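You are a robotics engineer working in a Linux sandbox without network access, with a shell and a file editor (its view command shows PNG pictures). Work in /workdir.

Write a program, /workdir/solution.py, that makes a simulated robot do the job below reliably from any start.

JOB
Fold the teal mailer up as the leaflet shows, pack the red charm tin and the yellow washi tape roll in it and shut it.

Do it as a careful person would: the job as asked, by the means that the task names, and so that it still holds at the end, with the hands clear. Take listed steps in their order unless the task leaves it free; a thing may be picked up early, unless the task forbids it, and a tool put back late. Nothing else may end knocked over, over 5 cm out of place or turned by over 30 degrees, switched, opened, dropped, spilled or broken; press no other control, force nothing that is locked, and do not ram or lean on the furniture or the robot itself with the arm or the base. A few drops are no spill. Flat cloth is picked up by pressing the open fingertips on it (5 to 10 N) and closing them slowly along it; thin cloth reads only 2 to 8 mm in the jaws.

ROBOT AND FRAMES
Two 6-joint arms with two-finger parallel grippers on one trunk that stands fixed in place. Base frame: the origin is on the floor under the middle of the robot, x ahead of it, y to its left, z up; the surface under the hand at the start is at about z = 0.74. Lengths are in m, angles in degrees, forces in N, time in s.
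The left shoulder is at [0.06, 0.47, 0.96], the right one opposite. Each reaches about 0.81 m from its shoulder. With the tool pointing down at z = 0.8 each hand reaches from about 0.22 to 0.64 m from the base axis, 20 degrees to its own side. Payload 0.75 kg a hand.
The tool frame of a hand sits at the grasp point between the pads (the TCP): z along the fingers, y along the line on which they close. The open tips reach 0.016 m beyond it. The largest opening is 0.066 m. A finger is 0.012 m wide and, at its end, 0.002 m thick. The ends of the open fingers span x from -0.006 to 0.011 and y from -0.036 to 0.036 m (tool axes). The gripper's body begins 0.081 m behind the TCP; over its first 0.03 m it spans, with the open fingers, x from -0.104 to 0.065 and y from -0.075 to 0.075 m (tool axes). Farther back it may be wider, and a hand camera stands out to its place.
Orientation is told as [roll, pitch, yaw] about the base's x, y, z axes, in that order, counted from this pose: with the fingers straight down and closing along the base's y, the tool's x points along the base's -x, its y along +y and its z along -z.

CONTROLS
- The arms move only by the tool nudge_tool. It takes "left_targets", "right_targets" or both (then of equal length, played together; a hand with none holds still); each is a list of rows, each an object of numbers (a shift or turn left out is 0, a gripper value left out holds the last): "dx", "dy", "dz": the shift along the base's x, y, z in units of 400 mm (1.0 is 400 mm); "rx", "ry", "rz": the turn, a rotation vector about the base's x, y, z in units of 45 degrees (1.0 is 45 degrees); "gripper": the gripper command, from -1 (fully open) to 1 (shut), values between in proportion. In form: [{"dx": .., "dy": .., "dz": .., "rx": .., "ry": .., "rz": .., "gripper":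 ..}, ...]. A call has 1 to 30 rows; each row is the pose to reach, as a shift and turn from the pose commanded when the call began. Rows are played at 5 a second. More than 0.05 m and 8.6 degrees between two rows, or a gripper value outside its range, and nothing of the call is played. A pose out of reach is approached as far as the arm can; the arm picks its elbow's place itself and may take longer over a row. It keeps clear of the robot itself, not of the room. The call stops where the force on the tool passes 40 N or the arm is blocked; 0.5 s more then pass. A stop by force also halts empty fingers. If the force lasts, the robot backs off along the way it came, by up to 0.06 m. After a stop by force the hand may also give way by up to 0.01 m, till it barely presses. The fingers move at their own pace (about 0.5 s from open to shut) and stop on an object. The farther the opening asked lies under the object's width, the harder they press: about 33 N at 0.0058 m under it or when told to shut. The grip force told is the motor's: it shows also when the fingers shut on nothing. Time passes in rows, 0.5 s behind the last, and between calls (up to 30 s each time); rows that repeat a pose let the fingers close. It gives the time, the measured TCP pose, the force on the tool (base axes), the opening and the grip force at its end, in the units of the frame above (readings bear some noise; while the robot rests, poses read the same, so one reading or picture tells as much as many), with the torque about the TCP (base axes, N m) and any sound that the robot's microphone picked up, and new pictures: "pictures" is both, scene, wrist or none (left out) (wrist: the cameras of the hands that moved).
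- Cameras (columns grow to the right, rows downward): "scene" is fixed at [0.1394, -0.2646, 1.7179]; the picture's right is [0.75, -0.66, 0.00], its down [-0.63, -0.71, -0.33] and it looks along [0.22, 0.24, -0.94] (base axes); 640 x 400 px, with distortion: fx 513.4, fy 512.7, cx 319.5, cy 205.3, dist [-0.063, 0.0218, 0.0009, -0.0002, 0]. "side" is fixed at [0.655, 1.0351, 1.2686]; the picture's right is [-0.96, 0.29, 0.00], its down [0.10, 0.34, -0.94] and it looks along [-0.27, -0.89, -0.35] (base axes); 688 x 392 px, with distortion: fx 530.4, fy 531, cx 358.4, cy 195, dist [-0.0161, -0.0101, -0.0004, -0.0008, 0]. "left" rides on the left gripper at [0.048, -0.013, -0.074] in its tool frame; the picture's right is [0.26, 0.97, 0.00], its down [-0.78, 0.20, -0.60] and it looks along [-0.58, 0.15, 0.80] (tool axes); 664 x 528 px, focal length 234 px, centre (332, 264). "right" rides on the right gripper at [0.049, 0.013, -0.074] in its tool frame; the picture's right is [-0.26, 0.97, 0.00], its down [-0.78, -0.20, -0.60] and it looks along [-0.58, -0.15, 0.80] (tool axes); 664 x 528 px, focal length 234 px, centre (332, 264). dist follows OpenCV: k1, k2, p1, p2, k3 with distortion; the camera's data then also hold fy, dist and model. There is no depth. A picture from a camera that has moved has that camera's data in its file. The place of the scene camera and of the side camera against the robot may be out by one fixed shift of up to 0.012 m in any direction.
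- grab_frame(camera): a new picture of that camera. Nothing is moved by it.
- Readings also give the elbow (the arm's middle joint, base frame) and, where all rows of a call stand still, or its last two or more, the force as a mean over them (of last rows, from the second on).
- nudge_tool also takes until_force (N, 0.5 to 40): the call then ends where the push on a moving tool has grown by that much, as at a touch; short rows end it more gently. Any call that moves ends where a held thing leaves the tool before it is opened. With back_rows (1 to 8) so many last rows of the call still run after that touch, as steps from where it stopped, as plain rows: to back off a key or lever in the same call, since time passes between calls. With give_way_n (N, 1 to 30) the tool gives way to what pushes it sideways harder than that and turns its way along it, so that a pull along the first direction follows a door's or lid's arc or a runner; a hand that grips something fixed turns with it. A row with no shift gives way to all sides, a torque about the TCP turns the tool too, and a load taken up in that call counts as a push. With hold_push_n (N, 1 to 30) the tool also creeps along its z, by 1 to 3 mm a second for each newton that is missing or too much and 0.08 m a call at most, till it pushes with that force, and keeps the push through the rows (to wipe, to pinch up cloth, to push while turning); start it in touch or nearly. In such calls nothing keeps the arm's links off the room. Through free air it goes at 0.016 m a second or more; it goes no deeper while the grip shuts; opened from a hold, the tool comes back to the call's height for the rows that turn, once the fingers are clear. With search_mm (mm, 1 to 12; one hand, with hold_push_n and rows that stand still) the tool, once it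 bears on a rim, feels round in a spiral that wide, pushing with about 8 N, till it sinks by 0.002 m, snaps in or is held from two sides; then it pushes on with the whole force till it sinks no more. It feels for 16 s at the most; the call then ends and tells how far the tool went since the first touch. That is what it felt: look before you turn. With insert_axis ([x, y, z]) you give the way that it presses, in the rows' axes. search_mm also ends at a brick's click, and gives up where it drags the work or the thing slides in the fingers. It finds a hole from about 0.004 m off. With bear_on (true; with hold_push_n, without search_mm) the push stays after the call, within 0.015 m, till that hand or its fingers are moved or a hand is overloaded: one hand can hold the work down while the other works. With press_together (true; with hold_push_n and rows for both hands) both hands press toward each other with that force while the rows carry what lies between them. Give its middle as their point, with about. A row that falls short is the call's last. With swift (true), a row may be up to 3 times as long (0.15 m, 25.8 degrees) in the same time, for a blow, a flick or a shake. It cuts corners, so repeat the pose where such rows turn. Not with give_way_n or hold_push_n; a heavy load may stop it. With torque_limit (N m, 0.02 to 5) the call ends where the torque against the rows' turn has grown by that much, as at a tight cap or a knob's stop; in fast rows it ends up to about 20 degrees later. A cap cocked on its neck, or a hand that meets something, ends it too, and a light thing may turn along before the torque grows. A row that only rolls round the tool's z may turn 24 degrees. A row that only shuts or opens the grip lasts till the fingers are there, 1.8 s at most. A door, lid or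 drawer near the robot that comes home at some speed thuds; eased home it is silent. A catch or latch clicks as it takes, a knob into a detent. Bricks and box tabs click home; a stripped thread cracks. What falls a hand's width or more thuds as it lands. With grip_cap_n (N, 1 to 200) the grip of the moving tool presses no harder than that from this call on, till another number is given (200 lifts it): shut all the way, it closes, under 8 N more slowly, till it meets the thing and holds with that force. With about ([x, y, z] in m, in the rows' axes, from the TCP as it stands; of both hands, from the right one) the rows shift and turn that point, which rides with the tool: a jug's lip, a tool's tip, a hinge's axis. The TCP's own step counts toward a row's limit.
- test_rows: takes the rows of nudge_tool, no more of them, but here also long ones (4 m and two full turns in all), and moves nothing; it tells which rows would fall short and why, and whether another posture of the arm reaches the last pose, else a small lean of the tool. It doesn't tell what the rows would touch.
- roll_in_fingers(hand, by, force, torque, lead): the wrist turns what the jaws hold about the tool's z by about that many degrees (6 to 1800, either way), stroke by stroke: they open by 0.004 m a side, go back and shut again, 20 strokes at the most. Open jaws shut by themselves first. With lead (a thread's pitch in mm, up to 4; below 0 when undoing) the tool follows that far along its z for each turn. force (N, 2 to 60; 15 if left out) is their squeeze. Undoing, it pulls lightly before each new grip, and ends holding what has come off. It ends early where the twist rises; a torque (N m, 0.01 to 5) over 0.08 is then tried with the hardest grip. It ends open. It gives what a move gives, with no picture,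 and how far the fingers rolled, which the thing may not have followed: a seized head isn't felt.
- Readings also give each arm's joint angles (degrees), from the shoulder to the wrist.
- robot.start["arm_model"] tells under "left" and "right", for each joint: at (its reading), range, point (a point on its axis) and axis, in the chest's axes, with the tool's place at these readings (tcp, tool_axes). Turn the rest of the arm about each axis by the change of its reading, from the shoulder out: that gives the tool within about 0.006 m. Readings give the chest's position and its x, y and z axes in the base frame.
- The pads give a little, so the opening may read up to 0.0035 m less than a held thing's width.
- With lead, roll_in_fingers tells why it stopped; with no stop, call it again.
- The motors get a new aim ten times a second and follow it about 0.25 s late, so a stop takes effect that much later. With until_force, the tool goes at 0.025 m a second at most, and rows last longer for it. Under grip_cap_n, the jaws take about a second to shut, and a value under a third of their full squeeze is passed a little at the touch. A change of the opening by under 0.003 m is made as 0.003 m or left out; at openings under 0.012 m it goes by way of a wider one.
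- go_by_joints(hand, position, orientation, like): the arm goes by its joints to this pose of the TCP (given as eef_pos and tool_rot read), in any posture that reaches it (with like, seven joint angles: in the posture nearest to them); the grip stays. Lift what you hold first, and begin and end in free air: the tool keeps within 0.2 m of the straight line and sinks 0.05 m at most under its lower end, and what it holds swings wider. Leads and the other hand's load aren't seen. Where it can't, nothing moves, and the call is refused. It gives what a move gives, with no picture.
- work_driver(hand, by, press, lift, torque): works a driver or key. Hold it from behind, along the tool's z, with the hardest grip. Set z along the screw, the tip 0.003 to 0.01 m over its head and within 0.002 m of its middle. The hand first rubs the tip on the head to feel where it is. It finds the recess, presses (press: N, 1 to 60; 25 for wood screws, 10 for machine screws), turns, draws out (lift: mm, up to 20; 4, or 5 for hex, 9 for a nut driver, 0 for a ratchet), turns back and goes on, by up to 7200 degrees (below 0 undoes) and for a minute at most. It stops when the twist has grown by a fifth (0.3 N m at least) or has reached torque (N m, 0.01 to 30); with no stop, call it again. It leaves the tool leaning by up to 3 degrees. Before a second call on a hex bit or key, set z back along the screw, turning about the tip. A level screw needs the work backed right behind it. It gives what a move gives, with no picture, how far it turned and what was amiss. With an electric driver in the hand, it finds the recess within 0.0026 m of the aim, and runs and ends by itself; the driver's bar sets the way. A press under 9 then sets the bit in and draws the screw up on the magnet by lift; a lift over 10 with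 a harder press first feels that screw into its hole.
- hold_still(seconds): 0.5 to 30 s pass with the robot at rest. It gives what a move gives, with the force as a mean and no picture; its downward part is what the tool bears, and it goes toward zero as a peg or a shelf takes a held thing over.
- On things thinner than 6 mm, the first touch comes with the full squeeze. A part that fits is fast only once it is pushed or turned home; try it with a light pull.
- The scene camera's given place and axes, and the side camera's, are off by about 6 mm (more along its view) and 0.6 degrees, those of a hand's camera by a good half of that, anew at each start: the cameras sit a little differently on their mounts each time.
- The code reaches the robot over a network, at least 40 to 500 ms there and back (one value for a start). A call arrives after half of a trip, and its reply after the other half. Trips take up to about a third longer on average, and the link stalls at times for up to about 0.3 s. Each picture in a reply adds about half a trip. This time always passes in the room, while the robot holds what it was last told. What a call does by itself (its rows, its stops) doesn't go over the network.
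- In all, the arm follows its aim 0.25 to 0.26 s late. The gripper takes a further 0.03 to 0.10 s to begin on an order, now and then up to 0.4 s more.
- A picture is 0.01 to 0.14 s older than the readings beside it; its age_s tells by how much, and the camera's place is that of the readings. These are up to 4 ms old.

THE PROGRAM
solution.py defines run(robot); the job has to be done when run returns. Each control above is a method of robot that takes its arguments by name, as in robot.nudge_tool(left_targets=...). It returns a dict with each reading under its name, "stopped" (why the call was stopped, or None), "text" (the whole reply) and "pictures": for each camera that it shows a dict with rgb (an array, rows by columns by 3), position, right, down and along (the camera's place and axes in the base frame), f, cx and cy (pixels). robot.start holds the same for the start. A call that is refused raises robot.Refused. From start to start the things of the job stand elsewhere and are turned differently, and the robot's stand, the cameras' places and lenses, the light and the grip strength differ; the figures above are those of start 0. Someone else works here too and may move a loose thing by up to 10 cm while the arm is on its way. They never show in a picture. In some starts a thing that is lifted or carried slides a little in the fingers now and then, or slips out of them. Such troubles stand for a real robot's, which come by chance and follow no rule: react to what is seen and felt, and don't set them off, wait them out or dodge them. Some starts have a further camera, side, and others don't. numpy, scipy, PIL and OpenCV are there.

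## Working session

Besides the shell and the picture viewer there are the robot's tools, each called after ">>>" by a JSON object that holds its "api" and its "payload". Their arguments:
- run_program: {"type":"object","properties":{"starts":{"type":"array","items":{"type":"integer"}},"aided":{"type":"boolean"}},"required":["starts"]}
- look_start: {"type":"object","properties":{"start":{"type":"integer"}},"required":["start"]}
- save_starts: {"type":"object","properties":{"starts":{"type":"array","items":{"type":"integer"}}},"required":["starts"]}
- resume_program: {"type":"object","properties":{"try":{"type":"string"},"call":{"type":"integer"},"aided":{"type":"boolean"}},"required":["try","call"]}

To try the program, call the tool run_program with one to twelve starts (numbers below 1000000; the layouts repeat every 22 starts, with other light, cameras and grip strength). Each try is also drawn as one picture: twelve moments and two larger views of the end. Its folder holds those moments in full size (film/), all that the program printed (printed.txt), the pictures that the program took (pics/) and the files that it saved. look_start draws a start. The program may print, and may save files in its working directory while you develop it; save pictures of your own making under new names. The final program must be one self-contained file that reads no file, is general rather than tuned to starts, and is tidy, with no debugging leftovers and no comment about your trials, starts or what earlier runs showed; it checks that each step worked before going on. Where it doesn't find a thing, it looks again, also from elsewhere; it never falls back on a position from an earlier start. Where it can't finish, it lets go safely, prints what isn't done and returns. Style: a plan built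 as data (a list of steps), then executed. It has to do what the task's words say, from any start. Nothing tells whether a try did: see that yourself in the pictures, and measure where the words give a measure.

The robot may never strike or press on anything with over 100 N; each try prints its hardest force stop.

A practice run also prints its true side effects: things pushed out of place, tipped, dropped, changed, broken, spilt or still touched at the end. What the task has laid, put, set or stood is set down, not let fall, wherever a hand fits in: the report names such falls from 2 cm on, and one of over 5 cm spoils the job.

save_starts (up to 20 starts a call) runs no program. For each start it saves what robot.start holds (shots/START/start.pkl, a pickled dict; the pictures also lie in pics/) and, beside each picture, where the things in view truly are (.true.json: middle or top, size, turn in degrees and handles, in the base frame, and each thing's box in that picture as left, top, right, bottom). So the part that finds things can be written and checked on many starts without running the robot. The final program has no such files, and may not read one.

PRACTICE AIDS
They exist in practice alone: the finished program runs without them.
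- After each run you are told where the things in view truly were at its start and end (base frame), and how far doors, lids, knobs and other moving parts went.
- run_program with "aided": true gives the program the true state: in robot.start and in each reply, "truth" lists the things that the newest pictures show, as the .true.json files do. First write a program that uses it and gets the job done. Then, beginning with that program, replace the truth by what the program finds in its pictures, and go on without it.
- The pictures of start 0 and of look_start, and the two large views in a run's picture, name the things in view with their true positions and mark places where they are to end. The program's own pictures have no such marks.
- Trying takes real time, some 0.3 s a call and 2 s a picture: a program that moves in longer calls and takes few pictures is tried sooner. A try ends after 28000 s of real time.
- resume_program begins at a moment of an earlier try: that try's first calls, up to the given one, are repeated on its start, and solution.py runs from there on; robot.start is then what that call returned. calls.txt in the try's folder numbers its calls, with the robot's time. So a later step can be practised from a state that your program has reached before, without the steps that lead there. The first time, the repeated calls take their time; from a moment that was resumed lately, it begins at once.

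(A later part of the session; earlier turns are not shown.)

```bash
cd /workdir && cat src/5_plan.py && cat src/4_steps.py
```

```text
# ---------------------------------------------------------------- the plan

FLAT_STATION, WALL_STATION, BOX_STATION = vec(297, 5, 0), vec(412, 0, 0), vec(355, 0, 0)
SHUT = {"lid": 90, "tuck": 90, "left wing": 92, "right wing": 92}
TRIES = 4


@dataclass
class Step:
    """`act` is tried until `done` holds, with the mailer at `station`; `folds` are the crease angles it should leave."""
    name: str
    act: Callable
    done: Callable
    station: np.ndarray = None
    folds: dict = field(default_factory=dict)


def by(side, action):
    return lambda rig: action(rig.hands[side])


def at_least(angle, *creases):
    return lambda rig: all(rig.world.angles[name] >= angle for name in creases)


def blank_found(rig):
    return bool(rig.views) and rig.world.agreement(rig.views) > 0.55


def is_shut(rig):
    return lid_angle(rig.world) > 85 and at_least(50, "left wing", "right wing")(rig)


PLAN = [
    Step("find the mailer", find_blank, blank_found),
    Step("calibrate the hands", calibrate, lambda rig: blank_found(rig) and rig.world.calibrated),
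    *(Step(f"move the {thing.name} out of the way", partial(clear_away, thing), partial(is_clear, thing)) for thing in (TIN, TAPE)),
    Step("stand a back ear up", by("right", stand_ear_up), at_least(35, "right back ear"), FLAT_STATION, {"right back ear": 55}),
    Step("tip the back wall up", by("right", tip_back_wall), at_least(30, "back"), FLAT_STATION, {"back": 42, "right back ear": 32}),
    Step("raise the back wall", by("right", raise_back_wall), at_least(78, "back"), WALL_STATION, {"back": 84, "right back ear": 5}),
    Step("raise the front wall", by("right", raise_front_wall), at_least(78, "front"), WALL_STATION,
         {"front": 85, "left front ear": -10, "right front ear": -10}),
    *(Step(f"fold the {side} ears in", by(side, fold_ears), at_least(EAR_FOLDED, f"{side} front ear", f"{side} back ear"), WALL_STATION,
           {f"{side} front ear": 84, f"{side} back ear": 84, "front": 80, "back": 80}) for side in ("right", "left")),
    Step("straighten the walls", by("left", straighten_walls), at_least(WALL_UPRIGHT, "front", "back"), WALL_STATION, {"front": 87, "back": 86}),
    *(Step(f"roll the {side} side wall in", by(side, fold_side), partial(is_latched, side), WALL_STATION,
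           {f"{side} outer": 90, f"{side} top": 90, f"{side} inner": 90}) for side in SIGN),
    *(Step(f"pack the {thing.name}", partial(pack, thing), partial(is_packed, thing), BOX_STATION) for thing in (TIN, TAPE)),
    Step("crease the tuck flap", by("left", crease_tuck), at_least(45, "tuck"), BOX_STATION, {"tuck": 60}),
    *(Step(f"fold the {side} wing in", by(side, fold_wing), at_least(80, f"{side} wing"), BOX_STATION) for side in SIGN),
    Step("tuck the lid in", by("right", shut_lid), lambda rig: lid_angle(rig.world) > 72, None, SHUT),
    Step("press the lid home", by("left", press_lid), is_shut, None, SHUT),
]


def carry_out(rig, step):
    for attempt in range(TRIES + 1):
        try:
            if attempt:
                survey(rig, list(step.folds))
            if step.done(rig):
                return True
            if attempt == TRIES:
                break
            if step.station is not None:
                bring(rig, step.station)
            step.act(rig)
            rig.world.expect(step.folds)
        except Failed as trouble:
            print(f"{step.name}: {trouble}")
            withdraw(rig)
    return False


def run(robot):
    rig = Rig(robot)
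    for number, step in enumerate(PLAN):
        if not carry_out(rig, step):
            withdraw(rig)
            print("Not done:", "; ".join(step.name for step in PLAN[number:]))
            return
    print("The mailer is folded, packed and shut.")


# ---------------------------------------------------------------- looking about

def upright_pinch(tilt=0):
    """Axes for jaws that close across a side wall, leaning away from the lid."""
    return rot(-Y, np.interp(tilt, [0, 10, 20, 30, 45], [22, 21, 16, 10, 0])) @ tool(90, tilt, np.interp(tilt, [8, 20, 35, 45], [0, 22, 22, 0]))


OVER_BOX = tool(180, 12, 180)


def stand_off(hand, aside=215, height=125):
    hand.jump(hand.fixed(vec(np.clip(hand.rig.world.place[0] - 20, 300, 400), aside, height), tool(90, 25, -90)))
    if hand.width < WIDE - 5:
        hand.grip(WIDE)


def survey(rig, creases=()):
    """Looks with all cameras; where the mailer is not made out, from farther off and doubting every crease."""
    for vantage in ((), (270, 170), (320, 130)):
        for hand in rig.hands.values():
            stand_off(hand, *vantage)
        with suppress(Failed):
            return rig.look("scene", *SIGN, creases=creases)
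        creases = CREASES
    raise Failed("the mailer cannot be made out")


def find_blank(rig):
    for hand in rig.hands.values():
        hand.jump(hand.fixed(vec(320, 290, 200), tool(90, 15, -90)))
    rig.world = World()
    views = rig.shoot("scene", *SIGN)
    rig.world.search(views[0], np.arange(-180, 180, 8))
    rig.world = rig.world.fitted(views[:1]).revised(views)


def calibrate(rig):
    """Views the flat blank from the postures that the hands will work in."""
    for hand in rig.hands.values():
        for at, axes in (((330, 170, 70), tool(90, 42)), ((330, 100, 70), upright_pinch()), ((370, 120, 110), OVER_BOX),
                         ((350, 80, 170), tool(90, 18, -90))):
            hand.jump(hand.fixed(vec(*at), axes))
            rig.look(hand.side, slip=0)
        stand_off(hand)


def withdraw(rig):
    """Lowers what is carried, lets go, and backs both hands out along their fingers."""
    for hand in sorted(rig.hands.values(), key=lambda hand: hand.bearing):
        if hand.carrying:
            with suppress(Failed):
                hand.shift((8 - hand.aimed().at[2]) * Z, step=5, until_force=10)
        with suppress(Failed):
            hand.swing(hand.joints)
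        way = hand.now()
        loose = way.moved(12 * Z) if hand.bearing else way.moved(gap=min(hand.width + 12, WIDE))
        hand.bearing, hand.carrying = 0, False
        if way.at[1] < 200 or way.at[2] < 100:
            clear = loose.backed(70)
            aside = clear.moved(np.maximum(vec(-np.inf, 210, 120) - clear.at, 0))
            for ways in ([loose, loose, clear], [aside]):
                with suppress(Failed):
                    hand.go(*ways, step=15)


# ---------------------------------------------------------------- bringing the mailer within reach

def rolled(world, side):
    angles = world.angles
    return angles[f"{side} outer"] > 80 and angles[f"{side} top"] + angles[f"{side} inner"] > 165


def is_latched(side, rig):
    return f"{side} inner" in rig.locked


def drag(rig, station):
    """Slides the open mailer with a fingertip of each hand."""
    world, press = rig.world, 8
    turn, shift = wrap(station[2] - world.place[2]), vec(*(station - world.place)[:2], 0)
    spots = [(-30, 170), (0, 170), (35, 170)]
    if max(world.angles["back"], world.angles["right back ear"]) < 8:
        spots += [(0, 120), (35, 120), (85, 115), (180, 108)]

    def along(hand, way, t):
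        A = rot(Z, SIGN[hand.side] * turn * t)
        return way.moved(A @ way.at - way.at + hand.frame()[1].T @ shift * t, axes=A @ way.axes)

    def room(hand, way):
        ends = np.array([hand.target(along(hand, way, t)).p for t in (0, 1)])
        reach = np.linalg.norm((ends - shoulder(hand.side))[:, :2], axis=1)
        return min(*(ends[:, 0] - 260), *(570 - reach), *(reach - 280))

    def pulling(hand, way, t):
        heading = along(hand, way, t + 0.01).at - along(hand, way, t).at
        return along(hand, way, t).moved(force=press * (0.3 * heading / np.linalg.norm(heading) - Z))

    ways = {}
    for side, hand in rig.hands.items():
        axes = rot(Z, -SIGN[side] * np.clip(world.place[2] + turn / 2, -10, 10)) @ tool(90, 5)
        ways[hand] = max((Way(vec(u, v, CARD), axes, 0) for u, v in spots), key=partial(room, hand))
        hand.jump(ways[hand].moved(80 * Z))
    rig.touch(ways)
    shares = np.linspace(0, 1, int(max(np.linalg.norm(shift) / 20, abs(turn) / 8)) + 2)
    rig.move({hand: [hand.aimed().moved(force=-press * Z)] + [pulling(hand, hand.aimed(), t) for t in shares] for hand in ways}, step=12, rest=2)
    rig.move({hand: [hand.aimed().moved(hand.lag() * [-0.8, -0.8, 0], force=hand.frame()[1].T @ hand.load[:3])] for hand in ways}, step=6, rest=2)
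    rig.move({hand: [hand.now().moved(force=-2 * Z), hand.now().moved(60 * Z)] for hand in ways}, rest=0)
    world.suppose(station)


def carry(hand, station):
    """Slides the box by a finished side wall."""
    way = Way(vec(-14, 85, 38), upright_pinch(), 34)
    hand.jump(way.moved((-20, 0, 62)))
    hand.go(way.moved((-13, 0, 42)), way, step=12)
    hand.grip(0)
    hand.rig.world.suppose(station)
    hand.go(way.moved(gap=0), step=12, turn=3)
    hand.grip(30)
    hand.shift((-15, 0, 55), (-30, 90, 75), rest=0)


def bring(rig, station):
    for _ in range(4):
        if (np.abs(rig.world.place - station) < (14, 20, 7)).all():
            return
        finished = [hand for hand in rig.hands.values() if is_latched(hand.side, rig)]
        if finished:
            carry(max(finished, key=lambda hand: SIGN[hand.side] * -rig.world.place[1]), station)
        else:
            drag(rig, station)
        survey(rig)
    raise Failed("the mailer would not slide to where the hands reach it")


# ---------------------------------------------------------------- front and back wall

BACK_HINGE, FRONT_HINGE = vec(56.5, 0, 1.5), vec(-56.5, 0, 1.5)


def spoke(out, angle):
    return out * cos(angle) + Z * sin(angle)


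def hold_down(hand, at=(-8, 14), axes=leaning(100, 24, 180), force=11):
    way = Way(vec(*at, CARD), axes, 0)
    hand.jump(way.moved((-15, 170 - at[1], 100)))
    hand.go(way.moved((-15, 25, 85)), way.moved(30 * Z), rest=0)
    hand.hold(way, force)


def leave(hand):
    hand.release()
    hand.shift((-10, 5, 35), (-25, 20, 70), (-30, 200 - hand.aimed().at[1], 85), rest=0)


def prise(hand, creases, hinge, out, radius, axes, push, lift, goals=(12, 24, 36), fade=0.0):
    """Lifts a flat flap by friction, till it leaves room for a fingertip: that pushes on its cut edge and rides up in an arc."""
    rig, finger, edge = hand.rig, WIDE / 2 * np.sign(axes[:, 1] @ out), vec(*hinge, 0) + radius * out
    beside = Way(edge + 9 * out, axes, WIDE, finger)
    hand.jump(beside.moved(45 * Z))
    for _ in range(4):
        rig.look(hand.side, creases=creases)
        R, t = fold(rig.world.angles)[creases[0]]
        if (R @ hand.mirror @ edge + t)[2] > 7:
            return
        hand.go(beside.moved(25 * Z), rest=0)
        rig.touch({hand: beside})
        hand.go(beside.moved(-9 * out, force=-push * out - 4 * Z), step=4, rest=2, share=1.12)
        centre, angle = (hand.now(finger).at - radius * out) * [1, 1, 0], 0
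        for goal in goals:
            force = min(goal / 18, 1) * lift * spoke(out, goal + 90) - push * (1 - fade * goal) * spoke(out, (angle + goal) / 2)
            hand.go(replace(beside, at=centre + radius * spoke(out, goal), force=force), step=4)
            arm = hand.now(finger).at - centre
            angle = np.degrees(np.arctan2(arm[2], arm @ out))
        hand.go(replace(beside, at=centre + radius * spoke(out, angle) + 10 * out), beside.moved(8 * out + (goals[-1] + 8) * Z), step=10)
        rig.world.expect({creases[0]: 0.5 * goals[-1]})
    raise Failed(f"the {creases[0]} would not come off the table")


def stand_ear_up(hand):
    """Gets a finger under the back ear and folds that past upright, so that it rests high enough to be gripped."""
    def under(angle, radius, push=0):
        return Way(vec(86, 85, 1.5) + radius * spoke(Y, angle), tool(90, 48), WIDE, WIDE / 2, push * spoke(Y, angle + 90))

    hold_down(hand.other, (40, 14))
    prise(hand, [f"{hand.side} back ear"], (80, 85), Y, 52, tool(90, 12), 6, 1.7)
    hand.jump(under(16, 84))
    hand.rig.touch({hand: under(-1.3, 65)})
    hand.go(under(3, 65), under(3, 45), *(under(angle, 35, 1 + angle / 100) for angle in (12, 40, 70, 100)), step=8)
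    hand.rig.wait(2)
    hand.go(under(65, 37), under(40, 55), under(35, 120), step=14, rest=0)
    leave(hand.other)


def on_ear(slant, wall, ear, gap=0, strain=0):
    """A pinch on the back ear, `slant` off the wall's run. With `strain` it bears the moment of the wall's crease."""
    A = rot(-Y, wall) @ rot(X, ear)
    moment = strain * np.interp(wall, [60, 160], [0.1, 0.35])
    axes = A @ rot(Z, slant) @ [[0, 0, -1], [1, 0, 0], [0, -1, 0]]
    return Way(BACK_HINGE + 85 * Y + A @ [28, 31, 0], axes, gap, force=-Z * moment / 0.113, moment=-Y * moment)


def take_flap(hand, way, flipped=False):
    hand.jump(way.backed(70), flipped)
    hand.rig.look(hand.side, slip=2)
    hand.go(way.backed(50), way, step=12)
    hand.grip(0)


def tip_back_wall(hand):
    """Raises the wall by its ear as far as this grip allows."""
    pinch, start = partial(on_ear, 59), hand.rig.world.angles["back"]
    take_flap(hand, pinch(start, 52 - start / 2, 48))
    hand.go(*(pinch(*pose, strain=1) for pose in ((30, 40), (55, 25), (82, 10))), turn=5)
    hand.rig.wait(3)
    hand.go(pinch(46, 25))
    hand.grip(30)
    hand.go(pinch(46, 25, 30).backed(70), rest=0)


def raise_back_wall(hand):
    """Grips the ear anew, with the wrist flipped, and folds the wall far over, so that it stays up."""
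    pinch, angles = partial(on_ear, 43), hand.rig.world.angles
    take_flap(hand, pinch(angles["back"] + 4, angles[f"{hand.side} back ear"] - 3, 36), flipped=True)
    hand.go(*(pinch(*pose, strain=1) for pose in ((72, 10), (95, 0), (120, -10), (135, -18), (151, -25))), step=12, turn=5)
    hand.rig.wait(10)
    hand.go(pinch(135, -18), pinch(115, -5), pinch(92, 8))
    hand.grip(30)
    hand.go(pinch(92, 8, 30).backed(70), rest=0)


def raise_front_wall(hand):
    """Prises the wall up, the fingertip's low corner leading, gets behind it and folds it far over."""
    def behind(radius, angle, rise=0, push=(0, 0, 0)):
        axes = rot(-X, 15) @ tool(180, 22, -90)
        return Way(FRONT_HINGE + radius * spoke(-X, angle) + vec(0, -20, rise), axes, WIDE, -WIDE / 2, push)

    hold_down(hand.other, (5, 68), leaning(86, 38, 22), 12)
    prise(hand, ["front"], (-56.5, -42), -X, 58.5, rot(Z, -8) @ rot(-X, 13) @ tool(180, 12, -90), 9, 4)
    hand.go(behind(70, 0, 20), behind(68, 0, 4), behind(53, 0, 4, 2 * X), behind(42, 25, 0, 3.6 * X), step=6)
    hand.go(*(behind(42, angle - 3, 0, spoke(-X, angle + 90) * (1.8 + angle / 36)) for angle in (50, 75, 100, 125, 155)), step=8)
    hand.rig.wait(10)
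    hand.go(behind(42, 125), behind(42, 100), behind(42, 75), behind(42, 75, 60), step=10, rest=0)
    hand.shift((20, 200, 20), rest=0)
    leave(hand.other)


# ---------------------------------------------------------------- ears and side walls

EAR_FOLDED, WALL_UPRIGHT = 76, 83


def fold_ear(hand, wall):
    """Sweeps an ear far inwards with the shut fingers, low down by its root."""
< truncated lines 342-349 >
...world.angles[f"{hand.side} {wall} ear"] - 35
    way = against(lean, min(start, 30))
    way = way.moved(-12 * X * (wall == "front"))
    hand.jump(way.moved((0, 55, 36)))
    hand.rig.look(hand.side, slip=3)
    hand.go(way.moved((0, 30, 10)), way, step=12, rest=0)
    hand.go(*(against(min(lean + ear / 10, 87), ear, push=0.5 + ear / 79) for ear in (0, 30, 60, 85, 110, 140) if ear > min(start, 30)), step=9)
    hand.rig.wait(4)
    hand.go(against(85, 100, 12), against(85, 60, 16), against(85, 60, 16).moved((0, 45, 36)), step=12, rest=0)
    hand.rig.world.expect({f"{hand.side} {wall} ear": 86})


def fold_ears(hand):
    hold_down(hand.other)
    for wall in ("back", "front"):
        if hand.rig.world.angles[f"{hand.side} {wall} ear"] < EAR_FOLDED:
            fold_ear(hand, wall)
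    hand.shift((0, 40, 50), rest=0)
    leave(hand.other)


def straighten_walls(hand):
    """Nudges the walls upright again; the back one by way of the lid's wing."""
    hold_down(hand.other)
    if hand.rig.world.angles["front"] < WALL_UPRIGHT + 2:
        way = Way(vec(-100, 60, 42), tool(90, 15), 0)
        hand.jump(way.moved((0, 60, 58)))
        hand.go(way.moved(40 * Z), way, way.moved(15 * X), step=14, rest=0)
        hand.go(way.moved(35 * X, force=2.5 * X), step=6, rest=2)
        hand.go(way.moved((15, 5, 3)), way.moved((20, 110, 68)), step=20, rest=0)
    if hand.rig.world.angles["back"] < WALL_UPRIGHT + 2:
        way = Way(vec(112, 110, 120), tool(80, 35, 50), 0)
        hand.jump(way.moved((-7, 65, 5)))
        hand.go(way, way.moved(-72 * X, force=-X), step=12, rest=2)
        hand.go(way.moved(-37 * X), way.moved((-37, 80, 15)), step=20, rest=0)
    leave(hand.other)


def on_side(angle, radius, tilt, gap, finger, push=0, u=-15):
    """A fingertip at the side flap, which turns about the foot of the outer wall."""
    return Way(vec(u, 88.2, 1.5) + radius * spoke(Y, angle), tool(90, tilt), gap, finger * gap / 2, push * spoke(Y, angle + 90))


def raise_side(hand):
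    """Lifts the side flap and folds it past upright, so that it rests high enough for a finger to get behind."""
    hold_down(hand.other)
    prise(hand, [f"{hand.side} inner", f"{hand.side} top"], (-10, 150.5), Y, 61, tool(90, 12), 8, 2.5, (12, 24, 36, 50), 1 / 120)
    hand.go(on_side(10, 140, 42, WIDE, 1), on_side(1.2, 136, 42, WIDE, 1), step=12, rest=0)
    arc = ((1.5, 115, 42, WIDE), (5, 98, 42, WIDE), (15, 86, 42, WIDE), (40, 82, 40, 60), (70, 80, 38, 50), (98, 80, 38, 40))
    hand.go(*(on_side(*point, 1, 1 + point[0] / 100) for point in arc), step=9)
    hand.rig.wait(2)
    hand.go(*(on_side(angle, radius, 42, 50, 1) for angle, radius in ((70, 85), (45, 95), (30, 140))), step=14, rest=0)


def roll_side(hand):
    """One finger rolls the inner wall over and down while the other backs the outer wall."""
    def rolling(bend, along, tilt, u):
        at, axes = vec(u, 82, 60.6) + rot(X, bend) @ [0, 1.5, along], upright_pinch(tilt)
        gap = np.clip((89.7 - at[1]) / axes[1, 1], 0, WIDE)
        hand.go(Way(at, axes, gap, -gap / 2, -2.5 * sin(bend) * Z), step=5, turn=3)
        if np.abs(hand.lag()).max() > 18:
            raise Failed(f"the {hand.side} inner wall jammed")

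    hand.go(on_side(36, 125, 50, WIDE, -1), on_side(42, 95, 50, WIDE, -1), step=14, rest=0)
    hand.go(*(on_side(angle, 80, 50, WIDE, -1, 1 + angle / 100, u) for angle, u in ((55, -17), (80, -20), (105, -24))), step=8)
    for point in ((75, 36, 48, -22), (90, 38, 41, -20), (105, 42, 33, -17), (120, 46, 24, -13)):
        rolling(*point)
    leave(hand.other)
    for point in ((135, 49, 14, -12), (148, 51, 5, -11), (158, 52, 0, -10)):
        rolling(*point)


def latch_side(hand):
    """A low pinch brings the tabs over their slots and, eased and slid down, draws them in; a press on the
    inner edge of the wall's top seats it."""
    rig, side = hand.rig, hand.side
    home = {f"{side} {name}": 90 for name in ("outer", "top", "inner", "front ear", "back ear")}
    for gap in (20, 13, 0, 15):
        hand.go(Way(vec(-10, min(89.7 - gap / 2, 85), 19), upright_pinch(), gap), turn=2, rest=2)
    rig.world.expect(home, 2)
    rig.look(side, slip=10)
    hand.go(Way(vec(-7, 85, 21), upright_pinch()), step=6)
    hand.grip(0)
    rig.look(side, slip=8)
    hand.grip(0, squeeze=9)
    way = hand.now()
    upright = rot(Y, np.clip(0.7 * (-7 - way.at[0]), 0, 10)) @ way.axes
    hand.go(way.moved(force=-7 * Z), way.moved(-3 * Z, axes=upright, force=-10 * Z), step=3, turn=3, rest=3)
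    hand.go(hand.now())
    hand.grip(14)
    hand.go(way.moved(gap=14), way.moved(gap=44), way.moved(gap=44), way.moved(60 * Z))
    rig.look(side, slip=6)
    way = Way(vec(-25, 59, 55), upright_pinch(42), 0)
    hand.go(way.moved((0, 5, 35)), way.moved(8 * Z), rest=0)
    hand.go(way.moved(force=-14 * Z), step=4, rest=3)
    hand.go(way.moved(25 * Z), way.moved((0, 111, 55)), rest=0)
    if "click" in rig.heard:
        rig.locked.update(home)


def fold_side(hand):
    hand.rig.heard = ""
    if rolled(hand.rig.world, hand.side):
        above = Way(vec(-6, 76, 85), upright_pinch(), 40)
        hand.jump(above)
        hand.go(above, above.moved(-66 * Z), step=12)
    else:
        raise_side(hand)
        roll_side(hand)
    latch_side(hand)


# ---------------------------------------------------------------- the tin and the tape roll

Grip = namedtuple("Grip", "offset open width slide")
LIKE = 0.56
PLACES_IN_BOX = {TIN: vec(4, -22, CARD), TAPE: vec(4, 43, CARD)}
GRIPS = {TIN: Grip(0, WIDE, 48, 0), TAPE: Grip(20, 26, 9, 10)}
PARKING = vec(370, 355, 5)


def find(rig, thing):
    """Looks for a thing in the last pictures, then from over one part of the table after another."""
    vantages = [(hand, at) for at in ((330, 300, 170), (380, 150, 240), (400, 400, 170), (300, 200, 200)) for hand in rig.hands.values()]
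    views = rig.views
    for hand, at in vantages:
        seen = max(rig.world.spot(view, thing) for view in views)
        if seen.likeness > LIKE:
            return seen
        hand.jump(hand.fixed(vec(*at), tool(90, 5, -20)))
        views = rig.shoot("scene", hand.side)
        stand_off(hand)
    raise Failed(f"the {thing.name} is nowhere to be seen")


def grasp(hand, thing, middle, spin):
    """The grip on a thing whose middle is given in the base's mirrored axes."""
    grip, turn = GRIPS[thing], rot(Z, spin)
    return hand.fixed(middle - turn @ Y * grip.offset, turn @ OVER_BOX, gap=grip.open)


def spin_for(hand, thing, seen):
    """The least spin about the vertical that suits the thing and that the wrist's range allows; near
    the trunk, one that turns the gripper's motor away from it."""
    x, y = (vec(*seen.place, 0) - shoulder(hand.side))[:2] * [1, SIGN[hand.side]]
    least, best = (90, 180) if seen.place[0] < 335 else (16 + np.degrees(np.arctan2(y, x)), 0)
    return least + (SIGN[hand.side] * seen.yaw - least) % 180 if any(thing.half) else max(least, best)


def check_held(hand, thing):
    hand.carrying = -5 < hand.width - GRIPS[thing].width < 8
    if not hand.carrying:
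        raise Failed(f"the {thing.name} is not in the fingers")


def fetch(rig, thing):
    """Hovers over the thing until it is seen to lie where expected, grips it, and takes it, just above
    the table, to the parking place, where the hand has room to turn it square."""
    seen = find(rig, thing)
    for _ in range(5):
        hand = rig.hands["left" if seen.place[1] > 0 else "right"]
        spin = spin_for(hand, thing, seen)
        hand.jump(grasp(hand, thing, hand.mirror @ vec(*seen.place, 65), spin))
        earlier, seen = seen, rig.world.spot(rig.shoot(hand.side)[0], thing)
        if seen.likeness < LIKE:
            stand_off(hand)
            seen = find(rig, thing)
        elif np.linalg.norm(np.subtract(seen.place, earlier.place)) < 12:
            break
    else:
        raise Failed(f"the {thing.name} does not stay where it is seen")
    spin += wrap(2 * SIGN[hand.side] * (seen.yaw - earlier.yaw)) / 2 * any(thing.half)
    middle = hand.mirror @ vec(*seen.place, 5)
    way = grasp(hand, thing, middle, spin)
    hand.go(way.moved(30 * Z), way, step=10, turn=8, rest=2)
    hand.grip(0)
    check_held(hand, thing)
    route = [grasp(hand, thing, middle + (PARKING - middle) * t, spin + (5 - spin) * t) for t in np.linspace(0, 1, 5)]
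    hand.go(*(way.moved(10 * Z, gap=None) for way in route), step=20, turn=7, rest=0)
    check_held(hand, thing)
    return hand


def set_down(hand, thing, way):
    check_held(hand, thing)
    hand.go(way.moved(7 * Z), way.moved(force=-2 * Z), step=7, rest=2)
    hand.grip(hand.width + 10)
    hand.carrying = False


def is_clear(thing, rig):
    return abs(find(rig, thing).place[1]) > 315


def clear_away(thing, rig):
    hand = fetch(rig, thing)
    set_down(hand, thing, hand.aimed().moved(-10 * Z))
    hand.shift(60 * Z, rest=0)


def is_packed(thing, rig):
    origin, R = rig.world.frame()
    return (np.abs(R.T @ (vec(*find(rig, thing).place, TABLE) - origin))[:2] < (35, 60)).all()


def pack(thing, rig):
    """Lowers the thing where the fingers have room and slides it out of the wings' way."""
    hand = fetch(rig, thing)
    rig.look("scene", hand.other.side, slip=2)
    way = Way(hand.mirror @ PLACES_IN_BOX[thing] + vec(0, -GRIPS[thing].offset, 5.5), OVER_BOX)
    beside = replace(way, at=vec(-8, 160, 15))
    hand.go(beside, step=25, rest=0)
    check_held(hand, thing)
    hand.go(beside.moved(62 * Z), way.moved((-8, 0, 69)), way.moved(15 * Z), way.moved(7 * Z), step=25, rest=0)
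    way = way.moved(-GRIPS[thing].slide * hand.mirror @ Y)
    set_down(hand, thing, way)
    hand.go(way.moved((-5, 0, 30)), way.moved((-18, 0, 85)), way.moved((-30, 170, 95)), step=15, rest=0)


# ---------------------------------------------------------------- the lid

LID_HINGE, LID_LENGTH = vec(56.5, 0, 60.5), 109.8


def lid_angle(world):
    """From upright, 0, to shut, 90."""
    return world.angles["back"] + world.angles["lid"] - 90


def on_lid(lid, along, off=1.5):
    return LID_HINGE + rot(-Y, lid) @ [off, 0, along]


def on_tuck(lid, tuck, along, off=1.5):
    return on_lid(lid, LID_LENGTH, 0) + rot(-Y, lid + tuck) @ [off, 0, along]


def crease_tuck(hand):
    """Pinches the tuck flap from the side and bends it, while the flat wings prop the lid on the walls."""
    def pinch(lid, tuck, gap=0, down=0):
        A = rot(-Y, lid + tuck)
        z, x = -A @ [0, cos(22), sin(22)], -A @ [0, sin(22), -cos(22)]
        return Way(on_tuck(lid, tuck, 27, 0) + 52 * Y, np.c_[x, np.cross(z, x), z], gap, force=-down * Z)

    world = hand.rig.world
    take_flap(hand, pinch(lid_angle(world), world.angles["tuck"], 40))
    hand.go(*(pinch(lid, tuck, 0, down) for lid, tuck, down in ((7, 30, 1), (5, 60, 4), (0, 90, 7), (-4, 112, 8)) if tuck > world.angles["tuck"]), turn=5)
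    hand.rig.wait(3)
    hand.go(pinch(0, 90, 0, 3), pinch(2, 66))
    hand.grip(30)
    hand.go(pinch(2, 66, 30).backed(60), pinch(2, 66, 30).moved((-30, 140, 20)), rest=0)


def fold_wing(hand):
    """Sweeps a wing far inwards while the other hand holds the box down by way of the tin, and looks along its edge."""
    def against(wing, lid=0, out=30, push=0):
        t = np.clip(wing / 148, 0, 1)
        at = LID_HINGE + 2 * X + rot(-Y, lid - 2) @ (vec(0, 77, 27) + rot(Z, wing) @ [3.5, out, 0])
        return Way(at, leaning(54 + 62 * t, 64, 26 + 8 * t), 0, force=-push * vec(cos(wing), sin(wing), 0))

    holder, crease = hand.other, f"{hand.side} wing"
    on_tin = Way(holder.mirror @ (PLACES_IN_BOX[TIN] + vec(-2, 5, TIN.height)), tool(168, 20, 172), 0)
    holder.jump(replace(on_tin, at=vec(-30, 170, 105)))
    holder.go(on_tin.moved((-32, 0, 79)), on_tin.moved((-8, 0, 40)), rest=0)
    holder.hold(on_tin, 13)
    start = min(hand.rig.world.angles[crease] - 25, 40)
    way = against(start, out=32)
    hand.jump(way.moved((15, 70, 15)))
    hand.rig.look(hand.side, slip=3)
    hand.go(way.moved((10, 45, 8)), way, step=12, rest=0)
    arc = ((0, 0, 0.7), (30, 5, 2.3), (60, 5, 3.8), (90, 0, 3.8), (120, -4, 3.5), (150, -8, 4.2))
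    hand.go(*(against(wing, lid, push=push) for wing, lid, push in arc if wing > start), step=6)
    hand.rig.wait(5)
    hand.go(against(110, -3), against(80), against(55), against(55).moved((-5, 50, 15)), against(55).moved((-20, 90, 60)), step=12, rest=0)
    leave(holder)
    hand.rig.world.expect({crease: 60}, 12)
    hand.jump(Way(vec(-70, 105, 125), tool(90, 10), WIDE))
    hand.grip(WIDE)
    hand.rig.look(hand.side, "scene", creases=[crease])


def astride(tilt):
    """Axes for jaws that straddle the crease between lid and tuck, leaning towards the robot by `tilt`."""
    return rot(-Y, tilt) @ tool(90, 22, -90)


def shut_lid(hand):
    """With the jaws astride the lid's far edge, the front finger draws the lid down by the tuck and curls that
    into the box, which the other hand backs from behind; the rear finger then presses the lid home."""
    def steering(lid, tuck, tilt, along, force=(0, 0, 0)):
        return Way(on_tuck(lid, tuck, along), astride(tilt), 46, -23, force)

    def pressing(lid, along, tilt, gap, down):
        return Way(on_lid(lid, along), astride(tilt), gap, gap / 2, -down * Z)

    rig, backer = hand.rig, hand.other
    if lid_angle(rig.world) < 15:
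        bring(rig, BOX_STATION)
    start, rest = lid_angle(rig.world), rig.world.angles["tuck"]
    way = steering(start, rest, -3, 21)
    hand.jump(way.moved((-30, 128, 50)))
    hand.go(way.moved((-10, 10, 35)), way.moved(8 * Z), step=15, rest=0)
    hand.go(*(steering(lid, np.clip(78 + lid / 3, rest + 14, 92), -3, 21, -(0.6 + lid / 30) * Z)
              for lid in np.linspace(start, max(start, 52), 5)), step=5)
    behind = Way(vec(59, 0, 50), leaning(62, 43, 120), 0)
    backer.jump(behind.moved((30, 160, 50)))
    backer.go(behind.moved((25, 30, 15)), behind.moved(12 * X), step=20, rest=0)
    backer.go(behind, step=4)
    rig.world.expect({"lid": 50, "tuck": 92}, 5)
    rig.look(hand.side, backer.side, slip=5)
    for way in (steering(53, 105, 1, 25, (1.5, 0, -3)), steering(53, 118, 6, 28, (3, 0, -4)), steering(62, 116, 9, 28, (2, 0, -3.5)),
                steering(70, 113, 15, 28, (2, 0, -3.5)), steering(76, 112, 13, 20, (2, 0, -3.5)),
                pressing(78, 62, 10, 52, 4), pressing(80, 66, 0, 64, 4)):
        rig.move({hand: [way], backer: [backer.aimed().moved(force=-way.force[0] * X)]}, step=5, turn=4)
    backer.go(behind.moved(12 * X), behind.moved((25, 30, 15)), behind.moved((10, 190, 60)), rest=0)
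    hand.go(pressing(84, 72, 0, WIDE, 5), pressing(91, 76, 0, WIDE, 9), step=6, turn=4)
    rig.wait(8)
    hand.shift(25 * Z, (0, 170, 100), rest=0)


def press_lid(hand):
    way = Way(on_lid(lid_angle(hand.rig.world), 85), tool(90, 15, -90), 0)
    hand.jump(way.moved((0, 100, 60)))
    hand.go(way.moved(30 * Z), way.moved(5 * Z), rest=0)
    hand.go(replace(way, at=on_lid(91, 85), force=-9 * Z), step=4)
    hand.rig.wait(8)
    hand.shift(25 * Z, (0, 170, 80), rest=0)
```

```bash
cd /workdir && cat src/1_model.py src/3_motion.py
```

```text
"""Folds a die-cut mailer, packs a tin and a tape roll in it and shuts it.

Lengths are in mm, angles in degrees, forces in N, moments in N m. The mailer's frame lies on the
table under the middle of its floor: u towards the lid, v to the left, z up.
"""
import re
from collections import namedtuple
from contextlib import suppress
from copy import deepcopy
from dataclasses import dataclass, field, replace
from functools import cached_property, partial
from typing import Callable

import cv2
import numpy as np
from scipy.linalg import block_diag
from scipy.ndimage import gaussian_filter1d
from scipy.spatial import ConvexHull
from scipy.spatial.transform import Rotation

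# ---------------------------------------------------------------- geometry

X, Y, Z = np.eye(3)
DOWN = np.diag([-1.0, 1.0, -1.0])
TABLE = 740.0


class Failed(Exception):
    """A step did not go as planned."""


def vec(*values):
    return np.array(values, float)


def cos(angle):
    return np.cos(np.radians(angle))


def sin(angle):
    return np.sin(np.radians(angle))


def wrap(angle):
    return (angle + 180) % 360 - 180


def rot(axis, angle=1.0):
    return cv2.Rodrigues(np.asarray(axis, float) * np.radians(angle))[0]


def turn_between(start, end):
    return Rotation.from_matrix(end @ start.T).as_rotvec(degrees=True)


def tool(towards, tilt, spin=0):
    """Axes of a hand that is spun about the vertical and then leans towards an azimuth."""
    return rot(rot(Z, towards) @ Y, tilt) @ rot(Z, spin) @ DOWN


def leaning(towards, tilt, spin=0):
    """Like tool, with the spin counted from where the jaws close in the plane of the lean."""
    return tool(towards, tilt, towards - 90 + spin)


# ---------------------------------------------------------------- the arms

SIGN = {"left": 1, "right": -1}
UPPER_ARM, FOREARM, WRIST, ELBOW_RISE = 305.9, 300.3, 199.7, 11.31
FINGERTIP = vec(2, 0, 16)
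WIDE = 66.0
STIFFNESS = vec(78, 180, 300, 50, 80, 15)


def shoulder(side):
    return vec(60, 470 * SIGN[side], 960)


def chain(side, q):
    """The joints' axes, a point on each, and the tool's place and axes."""
    s, root = -SIGN[side], shoulder(side)
    waist = rot(Z, s * q[0])
    elbow = root + waist @ rot(Y, q[1] + ELBOW_RISE) @ Z * UPPER_ARM
    forearm = waist @ rot(Y, q[1] + q[2])
    wrist = elbow + forearm[:, 2] * FOREARM
    rolled = forearm @ rot(Z, s * q[3])
    bent = rolled @ rot(Y, q[4])
    axes = np.array([s * Z, waist[:, 1], waist[:, 1], s * forearm[:, 2], rolled[:, 1], s * bent[:, 2]])
    points = np.array([root, root, elbow, wrist, wrist, wrist])
    return axes, points, wrist + WRIST * bent[:, 2], bent @ rot(Z, s * q[5])


def forward(side, q):
    return chain(side, q)[2:]


def postures(side, p, R):
    """The two sets of joint angles, wrist plain and flipped, that reach a pose."""
    s, w = -SIGN[side], p - WRIST * R[:, 2] - shoulder(side)
    d = min(np.linalg.norm(w), UPPER_ARM + FOREARM - 1e-3)
    heading, slope = np.degrees([np.arctan2(w[1], w[0]), np.arctan2(np.hypot(w[0], w[1]), w[2])])
    upper = slope - np.degrees(np.arccos((UPPER_ARM**2 + d**2 - FOREARM**2) / (2 * UPPER_ARM * d)))
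    lower = slope + np.degrees(np.arccos((FOREARM**2 + d**2 - UPPER_ARM**2) / (2 * FOREARM * d)))
    hand = (rot(Z, heading) @ rot(Y, lower)).T @ R
    roll, bend, twist = Rotation.from_matrix(hand).as_euler("ZYZ", degrees=True)
    q = vec(s * heading, upper - ELBOW_RISE, lower - upper + ELBOW_RISE, s * roll, bend, s * twist)
    return q, wrap(q * [1, 1, 1, 1, -1, 1] + [0, 0, 0, 180, 0, 180])


def inverse(side, p, R, near):
    return min((near + wrap(q - near) for q in postures(side, p, R)), key=lambda q: np.abs(q - near).sum())


def slack(side, q):
    """How far each joint sags under the arm's weight, and its dead band."""
    axes, points, _, R = chain(side, q)

    def lever(arm):
        return (np.cross(arm / 1000, -Z) * axes).sum(1)

    sag = (lever(points[2] - points) * [0, 2.09, 0, 0, 0, 0] + lever(points[3] - points) * [0, 1.48, 1.59, 0, 0, 0]
           + lever(R[:, 2] * 100) * [0, 2.1, 1.26, 5.07, 2.44, 0])
    return sag, vec(0.14, 0.28 + 0.45 * sag[1], 0.37, 0.19, 0.22, 0.15)


def bending(side, q, load):
    """How far the soft joints give under a load: force, moment and its point in the tool's frame."""
    axes, points, p, R = chain(side, q)
    torques = np.cross(axes, (p + R @ load[6:] - points) / 1000) @ load[:3] + axes @ load[3:6]
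    return np.degrees(torques / STIFFNESS)


def cuboid(xs, ys, zs):
    return np.array([(x, y, z) for x in xs for y in ys for z in zs], float)


TRUNK = cuboid((0, 183), (-600, 600), (780, 833))


def bodies(side, q, width):
    """Corners of convex bodies that enclose the two fingers, the gripper and the arm."""
    _, points, p, R = chain(side, q)
    a = width / 2
    fingers = [np.vstack([cuboid((-3, 7), (s * a, s * (a + 2)), (16,)),
                          cuboid((-28, 23), (s * (a + 4), s * (a + 31)), (-45, -60))]) for s in (1, -1)]
    gripper = [cuboid((-34, 24), (-75, 75), (-100, -60)), cuboid((-30, 30), (-30, 30), (-215, -81)),
               cuboid((-108, -30), (-25, 25), (-148, -98)), cuboid((25, 68), (-28, 28), (-95, -62))]
    joint = 50 * np.vstack([np.eye(3), -np.eye(3)])
    return [part @ R.T + p for part in fingers + gripper] + [np.vstack([joint + points[k], joint + points[k + 1]]) for k in (1, 2)]


# ---------------------------------------------------------------- the mailer

@dataclass
class Panel:
    parent: str
    pivot: tuple
    axis: np.ndarray
    corners: list
    creased: tuple


def die_cut():
    """The flat blank. A panel's `creased` numbers the sides that are creases, not cuts."""
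    def mirrored(half):
        return half + [(u, -v) for u, v in half[::-1]]

    panels = {
        "floor": Panel(None, None, None, mirrored([(-56.5, 88.2), (56.5, 88.2)]), (0, 1, 2, 3)),
        "front": Panel("floor", (-56.5, 0), Y, mirrored([(-56.5, 85), (-115, 85)]), (0, 2, 3)),
        "back": Panel("floor", (56.5, 0), -Y, mirrored([(56.5, 85), (115.5, 85)]), (0, 1, 2, 3)),
        "lid": Panel("back", (115.5, 0), -Y, mirrored([(115.5, 77), (225.3, 77)]), (0, 1, 2, 3)),
        "tuck": Panel("lid", (225.3, 0), -Y, mirrored([(225.3, 73), (261, 72.5), (271, 66.8), (276, 59), (277.8, 52)]), (9,)),
    }
    ear = [(59.1, 85), (59.1, 134), (63, 137.3), (96.7, 137.3), (110.2, 113.6), (112.7, 85)]
    wing = [(117, 77), (118, 87), (125, 99.5), (141, 114.8), (167, 128.6), (199, 128), (217.6, 77)]
    for side, s in SIGN.items():
        for name, parent, corners, creased in (
                ("front ear", "front", [(-u, v) for u, v in ear], (5,)),
                ("back ear", "back", ear, (5,)),
                ("outer", "floor", [(-57.2, 88.2), (57.2, 88.2), (57.2, 147.3), (-57.2, 147.3)], (0, 2)),
                ("top", f"{side} outer", [(-53.2, 147.3), (53.2, 147.3), (53.2, 154.1), (-53.2, 154.1)], (0, 2)),
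                ("inner", f"{side} top", [(-53, 154.1), (53, 154.1), (50.7, 211.5), (-50.7, 211.5)], (0,)),
                ("wing", "lid", wing, (6,))):
            panels[f"{side} {name}"] = Panel(parent, (0, s * corners[0][1]), s * X, [(u, s * v) for u, v in corners], creased)
    return panels


PANELS = die_cut()
NAMES = list(PANELS)
CREASES = NAMES[1:]
CARD = 3.0


def fold(angles):
    """Each panel's turn and shift from its place in the flat blank."""
    frames = {"floor": (np.eye(3), np.zeros(3))}
    for name in CREASES:
        panel = PANELS[name]
        (R, t), turn, pivot = frames[panel.parent], rot(panel.axis, angles[name]), vec(*panel.pivot, CARD / 2)
        frames[name] = R @ turn, R @ (pivot - turn @ pivot) + t
    return frames


def carried_by(name):
    return [name] + [n for child in CREASES if PANELS[child].parent == name for n in carried_by(child)]


def outline_points(spacing=3.5):
    """Points along the panels' sides and the floor's slots: place, outward direction, panel, on a crease."""
    rows = []
    for k, (name, panel) in enumerate(PANELS.items()):
        corners = np.array(panel.corners)
        for i, (a, b) in enumerate(zip(corners, np.roll(corners, -1, 0))):
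            length = np.linalg.norm(b - a)
            out = vec(b[1] - a[1], a[0] - b[0]) / length
            out *= np.sign(out @ (a - corners.mean(0)))
            count = max(int(length / spacing), 1)
            for p in a + (b - a) * (np.arange(count)[:, None] + 0.5) / count:
                in_thumb_notch = name == "front" and i == 1 and abs(p[1]) < 13
                if not in_thumb_notch:
                    rows.append(([*p, CARD / 2], [*out, 0], k, i in panel.creased))
    slot = [((u, v), (0, out)) for u in np.arange(21, 40, spacing) for v, out in ((80.9, 1), (85, -1))]
    slot += [((18.1, 83), (1, 0)), ((40.7, 83), (-1, 0))]
    for flip in ((1, 1), (1, -1), (-1, 1), (-1, -1)):
        rows += [([*np.multiply(p, flip), CARD / 2], [*np.multiply(out, flip), 0], 0, False) for p, out in slot]
    return [np.array(column) for column in zip(*rows)]


EDGE_POINT, EDGE_OUT, EDGE_PANEL, EDGE_CREASED = outline_points()
EDGE_MOVED = {name: np.isin(EDGE_PANEL, [NAMES.index(n) for n in carried_by(name)]) for name in CREASES}
SLABS = [np.unique(ConvexHull([(u, v, z) for u, v in panel.corners for z in (0.2, CARD - 0.2)]).equations.round(5), axis=0)
         for panel in PANELS.values()]


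def first_hit(frames, eye, points, own=-1):
    """For each ray from the eye to a point, the share of the way at which it enters a panel."""
    first = np.full(len(points), np.inf)
    for k, (faces, (R, t)) in enumerate(zip(SLABS, frames.values())):
        normals = faces[:, :3] @ R.T
        rate = normals @ (points - eye).T + 1e-9
        share = -(normals @ (eye - t) + faces[:, 3])[:, None] / rate
        enters, leaves = np.where(rate < 0, share, 0).max(0), np.where(rate > 0, share, np.inf).min(0)
        first = np.where((enters < leaves) & (own != k), np.minimum(first, enters), first)
    return first


# ---------------------------------------------------------------- the things to pack

@dataclass(frozen=True)
class Thing:
    """Its top face is a rounded rectangle with a coloured rim; `colour` weighs red, green and blue."""
    name: str
    half: tuple
    rounding: float
    rim: float
    height: float
    colour: tuple


TIN = Thing("red charm tin", (35, 23), 1, 4, 18, (1, -1, 0))
TAPE = Thing("yellow washi tape roll", (0, 0), 24.5, 8.5, 16, (0, 1, -1))




# ---------------------------------------------------------------- moving the hands

@dataclass
class Way:
    """A waypoint in the mailer's frame, written for the left hand and mirrored for the right.

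    It leads the point between the fingertips, or the point `finger` mm from there along the jaws.
    `gap` is the opening; `force` and `moment` are what the hand is meant to exert there.
    """
    at: np.ndarray
    axes: np.ndarray
    gap: float = None
    finger: float = 0
    force: np.ndarray = (0, 0, 0)
    moment: np.ndarray = (0, 0, 0)

    def moved(self, shift=0, **changes):
        return replace(self, at=np.add(self.at, shift), **changes)

    def backed(self, distance, **changes):
        return self.moved(-distance * self.axes[:, 2], **changes)


Target = namedtuple("Target", "p R load gap")


class Hand:
    """One arm. Its commands make up for sag, joint friction, the expected load and the reading errors."""

    def __init__(self, rig, side):
        self.rig, self.side, self.mirror = rig, side, np.diag([1.0, SIGN[side], 1.0])
        self.rise, self.bearing, self.carrying = 0, 0, False
        self.take_stock()

    @property
    def other(self):
        return self.rig.hands["right" if self.side == "left" else "left"]

    @property
    def joints(self):
        return joints_read(self.rig.reply, self.side)

    @property
    def errors(self):
        return self.rig.world.joint_errors(self.side)

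    @property
    def width(self):
        return self.rig.reply[f"{self.side}_width"] * 1000

    def take_stock(self):
        self.aim, self.drift, self.load = self.joints, np.zeros(6), np.r_[np.zeros(6), FINGERTIP]
        self.command = forward(self.side, self.aim - slack(self.side, self.aim)[0])

    def frame(self):
        origin, R = self.rig.world.frame()
        return origin + Z * self.rise, R @ self.mirror

    def local(self, p, R, finger=0):
        """A pose of the tool in the base frame as a waypoint."""
        (origin, A), R = self.frame(), R @ self.mirror
        return Way(A.T @ (p + R @ (FINGERTIP + finger * Y) - origin), A.T @ R, finger=finger)

    def fixed(self, at, axes, **settings):
        """The waypoint for a fingertip's place on the table, given in the base's (mirrored) axes."""
        R = self.mirror @ axes @ self.mirror
        return self.local(self.mirror @ at + Z * TABLE - R @ FINGERTIP, R).moved(**settings)

    def now(self, finger=0):
        return self.local(*forward(self.side, self.joints + self.errors), finger)

    def aimed(self, finger=0):
        return self.local(*forward(self.side, self.aim + self.errors), finger)

    def lag(self):
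        return self.now().at - self.aimed().at

    def target(self, way):
        origin, A = self.frame()
        R, lever = A @ way.axes @ self.mirror, self.mirror @ (FINGERTIP + way.finger * Y)
        load = np.r_[A @ way.force, SIGN[self.side] * A @ way.moment, lever]
        return Target(origin + A @ way.at - R @ lever, R, load, way.gap)

    def staying(self):
        return Target(*forward(self.side, self.aim + self.errors), self.load, None)

    def rows(self, targets):
        (p_start, R_start), rows = self.command, []
        for p, R, load, gap in targets:
            q = inverse(self.side, p, R, self.aim + self.errors) - self.errors
            bend, (sag, band) = bending(self.side, q, load), slack(self.side, q)
            stride = q - self.aim + 0.2 * (bend - bending(self.side, self.aim, self.load))
            self.aim, self.load, self.drift = q, load, np.clip(self.drift + stride / 0.12, -1, 1)
            self.command = forward(self.side, q - sag + band * self.drift + bend)
            values = np.r_[(self.command[0] - p_start) / 400, turn_between(R_start, self.command[1]) / 45]
            rows.append(dict(zip(("dx", "dy", "dz", "rx", "ry", "rz"), values.tolist())))
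            if gap is not None:
                rows[-1]["gripper"] = float(1 - 2 * np.clip(gap / WIDE, 0, 1))
        return rows

    def swing(self, q):
        sag, band = slack(self.side, q)
        drift = np.clip((q - self.joints) / 0.5, -1, 1)
        p, R = forward(self.side, q - sag + band * drift)
        orientation = Rotation.from_matrix(R @ DOWN).as_euler("xyz", degrees=True)
        self.rig.call("go_by_joints", hand=self.side, position=(p / 1000).tolist(), orientation=orientation.tolist(),
                      like=np.insert(q, 2, 0).tolist())
        self.aim, self.drift, self.load, self.command = q, drift, np.r_[np.zeros(6), FINGERTIP], (p, R)
        if np.abs(self.joints - q).max() > 4:
            self.take_stock()
            raise Failed(f"the {self.side} arm did not take up its posture")

    def jump(self, way, flipped=False):
        """Goes through free air by the joints. The wrist is flipped high up and off to the side."""
        self.rise = 0
        p, R = self.target(way)[:2]
        q = postures(self.side, p, R)[flipped] - self.errors
        if q[4] * self.aim[4] < 0:
            high = postures(self.side, self.mirror @ vec(320, 380, 925), DOWN)[0]
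            for wrist in (self.aim, q):
                self.swing(np.r_[high[:3], wrist[3], np.clip(wrist[4], -25, 25), wrist[5]])
        if np.abs(q - self.aim).max() > 0.5:
            self.swing(q)

    def go(self, *ways, **pace):
        self.rig.move({self: ways}, **pace)

    def shift(self, *shifts, **pace):
        self.go(*(self.aimed().moved(shift) for shift in shifts), **pace)

    def grip(self, gap, squeeze=200):
        self.go(self.aimed().moved(gap=gap), rest=2, grip_cap_n=squeeze)

    def hold(self, way, force=11):
        """Presses on the mailer and, from then on, leans against what the other hand exerts."""
        self.rig.touch({self: way})
        self.bearing = force

    def bracing(self, against, share):
        return self.staying()._replace(load=np.r_[-share * against.load[:2], -self.bearing, 0, 0, 0, FINGERTIP])

    def release(self):
        self.bearing, way = 0, self.aimed()
        self.go(way.moved(force=-3 * Z), way.moved(12 * Z), step=8, rest=0)


class Rig:
    """The robot together with what it knows."""

    def __init__(self, robot):
        self.robot, self.reply, self.world = robot, robot.start, World()
        self.hands = {side: Hand(self, side) for side in SIGN}
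        self.heard, self.views, self.locked = "", [], {}

    def call(self, control, **arguments):
        try:
            reply = getattr(self.robot, control)(**arguments)
        except self.robot.Refused as refusal:
            raise Failed(refusal) from refusal
        self.reply = {**self.reply, "stopped": None, **reply}
        self.heard += " ".join(re.findall(r"heard.*", reply["text"]))
        return self.reply

    def wait(self, seconds):
        self.call("hold_still", seconds=seconds)

    def move(self, routes, step=25, turn=6, rest=1, share=0.8, **options):
        """Leads hands through their waypoints, at most `step` mm and `turn` degrees to a row."""
        targets = {hand: [hand.target(way) for way in ways] for hand, ways in routes.items()}
        first = next(iter(routes))
        if first.other.bearing and first.other not in routes:
            targets[first.other] = [first.other.bracing(target, share) for target in targets[first]]
        paths, starts = {hand: [] for hand in targets}, [hand.staying() for hand in targets]
        for ends in zip(*targets.values()):
            count = int(np.ceil(max(max(np.linalg.norm(b.p - a.p) / step, np.linalg.norm(turn_between(a.R, b.R)) / turn,
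                                        np.linalg.norm((b.load - a.load)[:3] * [1, 1, 0.5]) / 3, 0.5) for a, b in zip(starts, ends))))
            for path, a, b in zip(paths.values(), starts, ends):
                lever, swing = b.load[6:], turn_between(a.R, b.R)
                for t in np.arange(1, count + 1) / count:
                    R, point = rot(swing, t) @ a.R, (1 - t) * (a.p + a.R @ lever) + t * (b.p + b.R @ lever)
                    path.append(Target(point - R @ lever, R, np.r_[((1 - t) * a.load + t * b.load)[:6], lever], b.gap))
            starts = ends
        self.play({hand: path + path[-1:] * rest for hand, path in paths.items()}, options)

    def play(self, paths, options):
        while any(paths.values()):
            rows = {f"{hand.side}_targets": hand.rows(path[:30]) for hand, path in paths.items()}
            reply, played = self.call("nudge_tool", **rows, **options), 30
            trouble = re.search(r".*out of reach.*", reply["text"])
            if reply["stopped"] or trouble:
                for hand in self.hands.values():
                    hand.take_stock()
                let_go = re.search(r"row (\d+).*left the tool", reply["stopped"] or "")
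                if not let_go:
                    raise Failed(reply["stopped"] or trouble[0])
                played = max(int(let_go[1]) - 1, 1)
            paths = {hand: path[played:] for hand, path in paths.items()}

    def touch(self, ways):
        """Sets fingertips down on their waypoints and learns at what height they bear."""
        self.move({hand: [way.moved(10 * Z)] for hand, way in ways.items()}, step=15, rest=0)
        self.move({hand: [way.moved(-Z, force=-5 * Z)] for hand, way in ways.items()}, step=4)
        for hand, way in ways.items():
            miss = hand.now(way.finger).at - way.at
            if np.abs(miss).max() > 12:
                raise Failed(f"the {hand.side} hand did not come down where it should")
            p, R = hand.target(way.moved(miss))[:2]
            hand.aim, hand.rise = inverse(hand.side, p, R, hand.aim) - hand.errors, hand.rise + miss[2]

    def shoot(self, *cameras):
        self.views = [View(name, self.call("grab_frame", camera=name)) for name in cameras]
        for view in self.views:
            self.world.mask_robot(view)
        return self.views

    def look(self, *cameras, creases=(), slip=4):
        """Brings the mailer's place and creases up to date; `creases` are those that were worked on."""
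        self.world.loosen(slip, slip / 2.5)
        self.world.doubt = {name: min(np.hypot(doubt, 10 if name in creases else slip / 2), 12) for name, doubt in self.world.doubt.items()}
        self.world.expect(self.locked, 0.5)
        world = self.world.revised(self.shoot(*cameras), [name for name in creases if name not in self.locked])
        found, seen = world.support(self.views)
        if found < 0.42 * seen:
            raise Failed("the mailer is not seen where it should be")
        self.world = world
```

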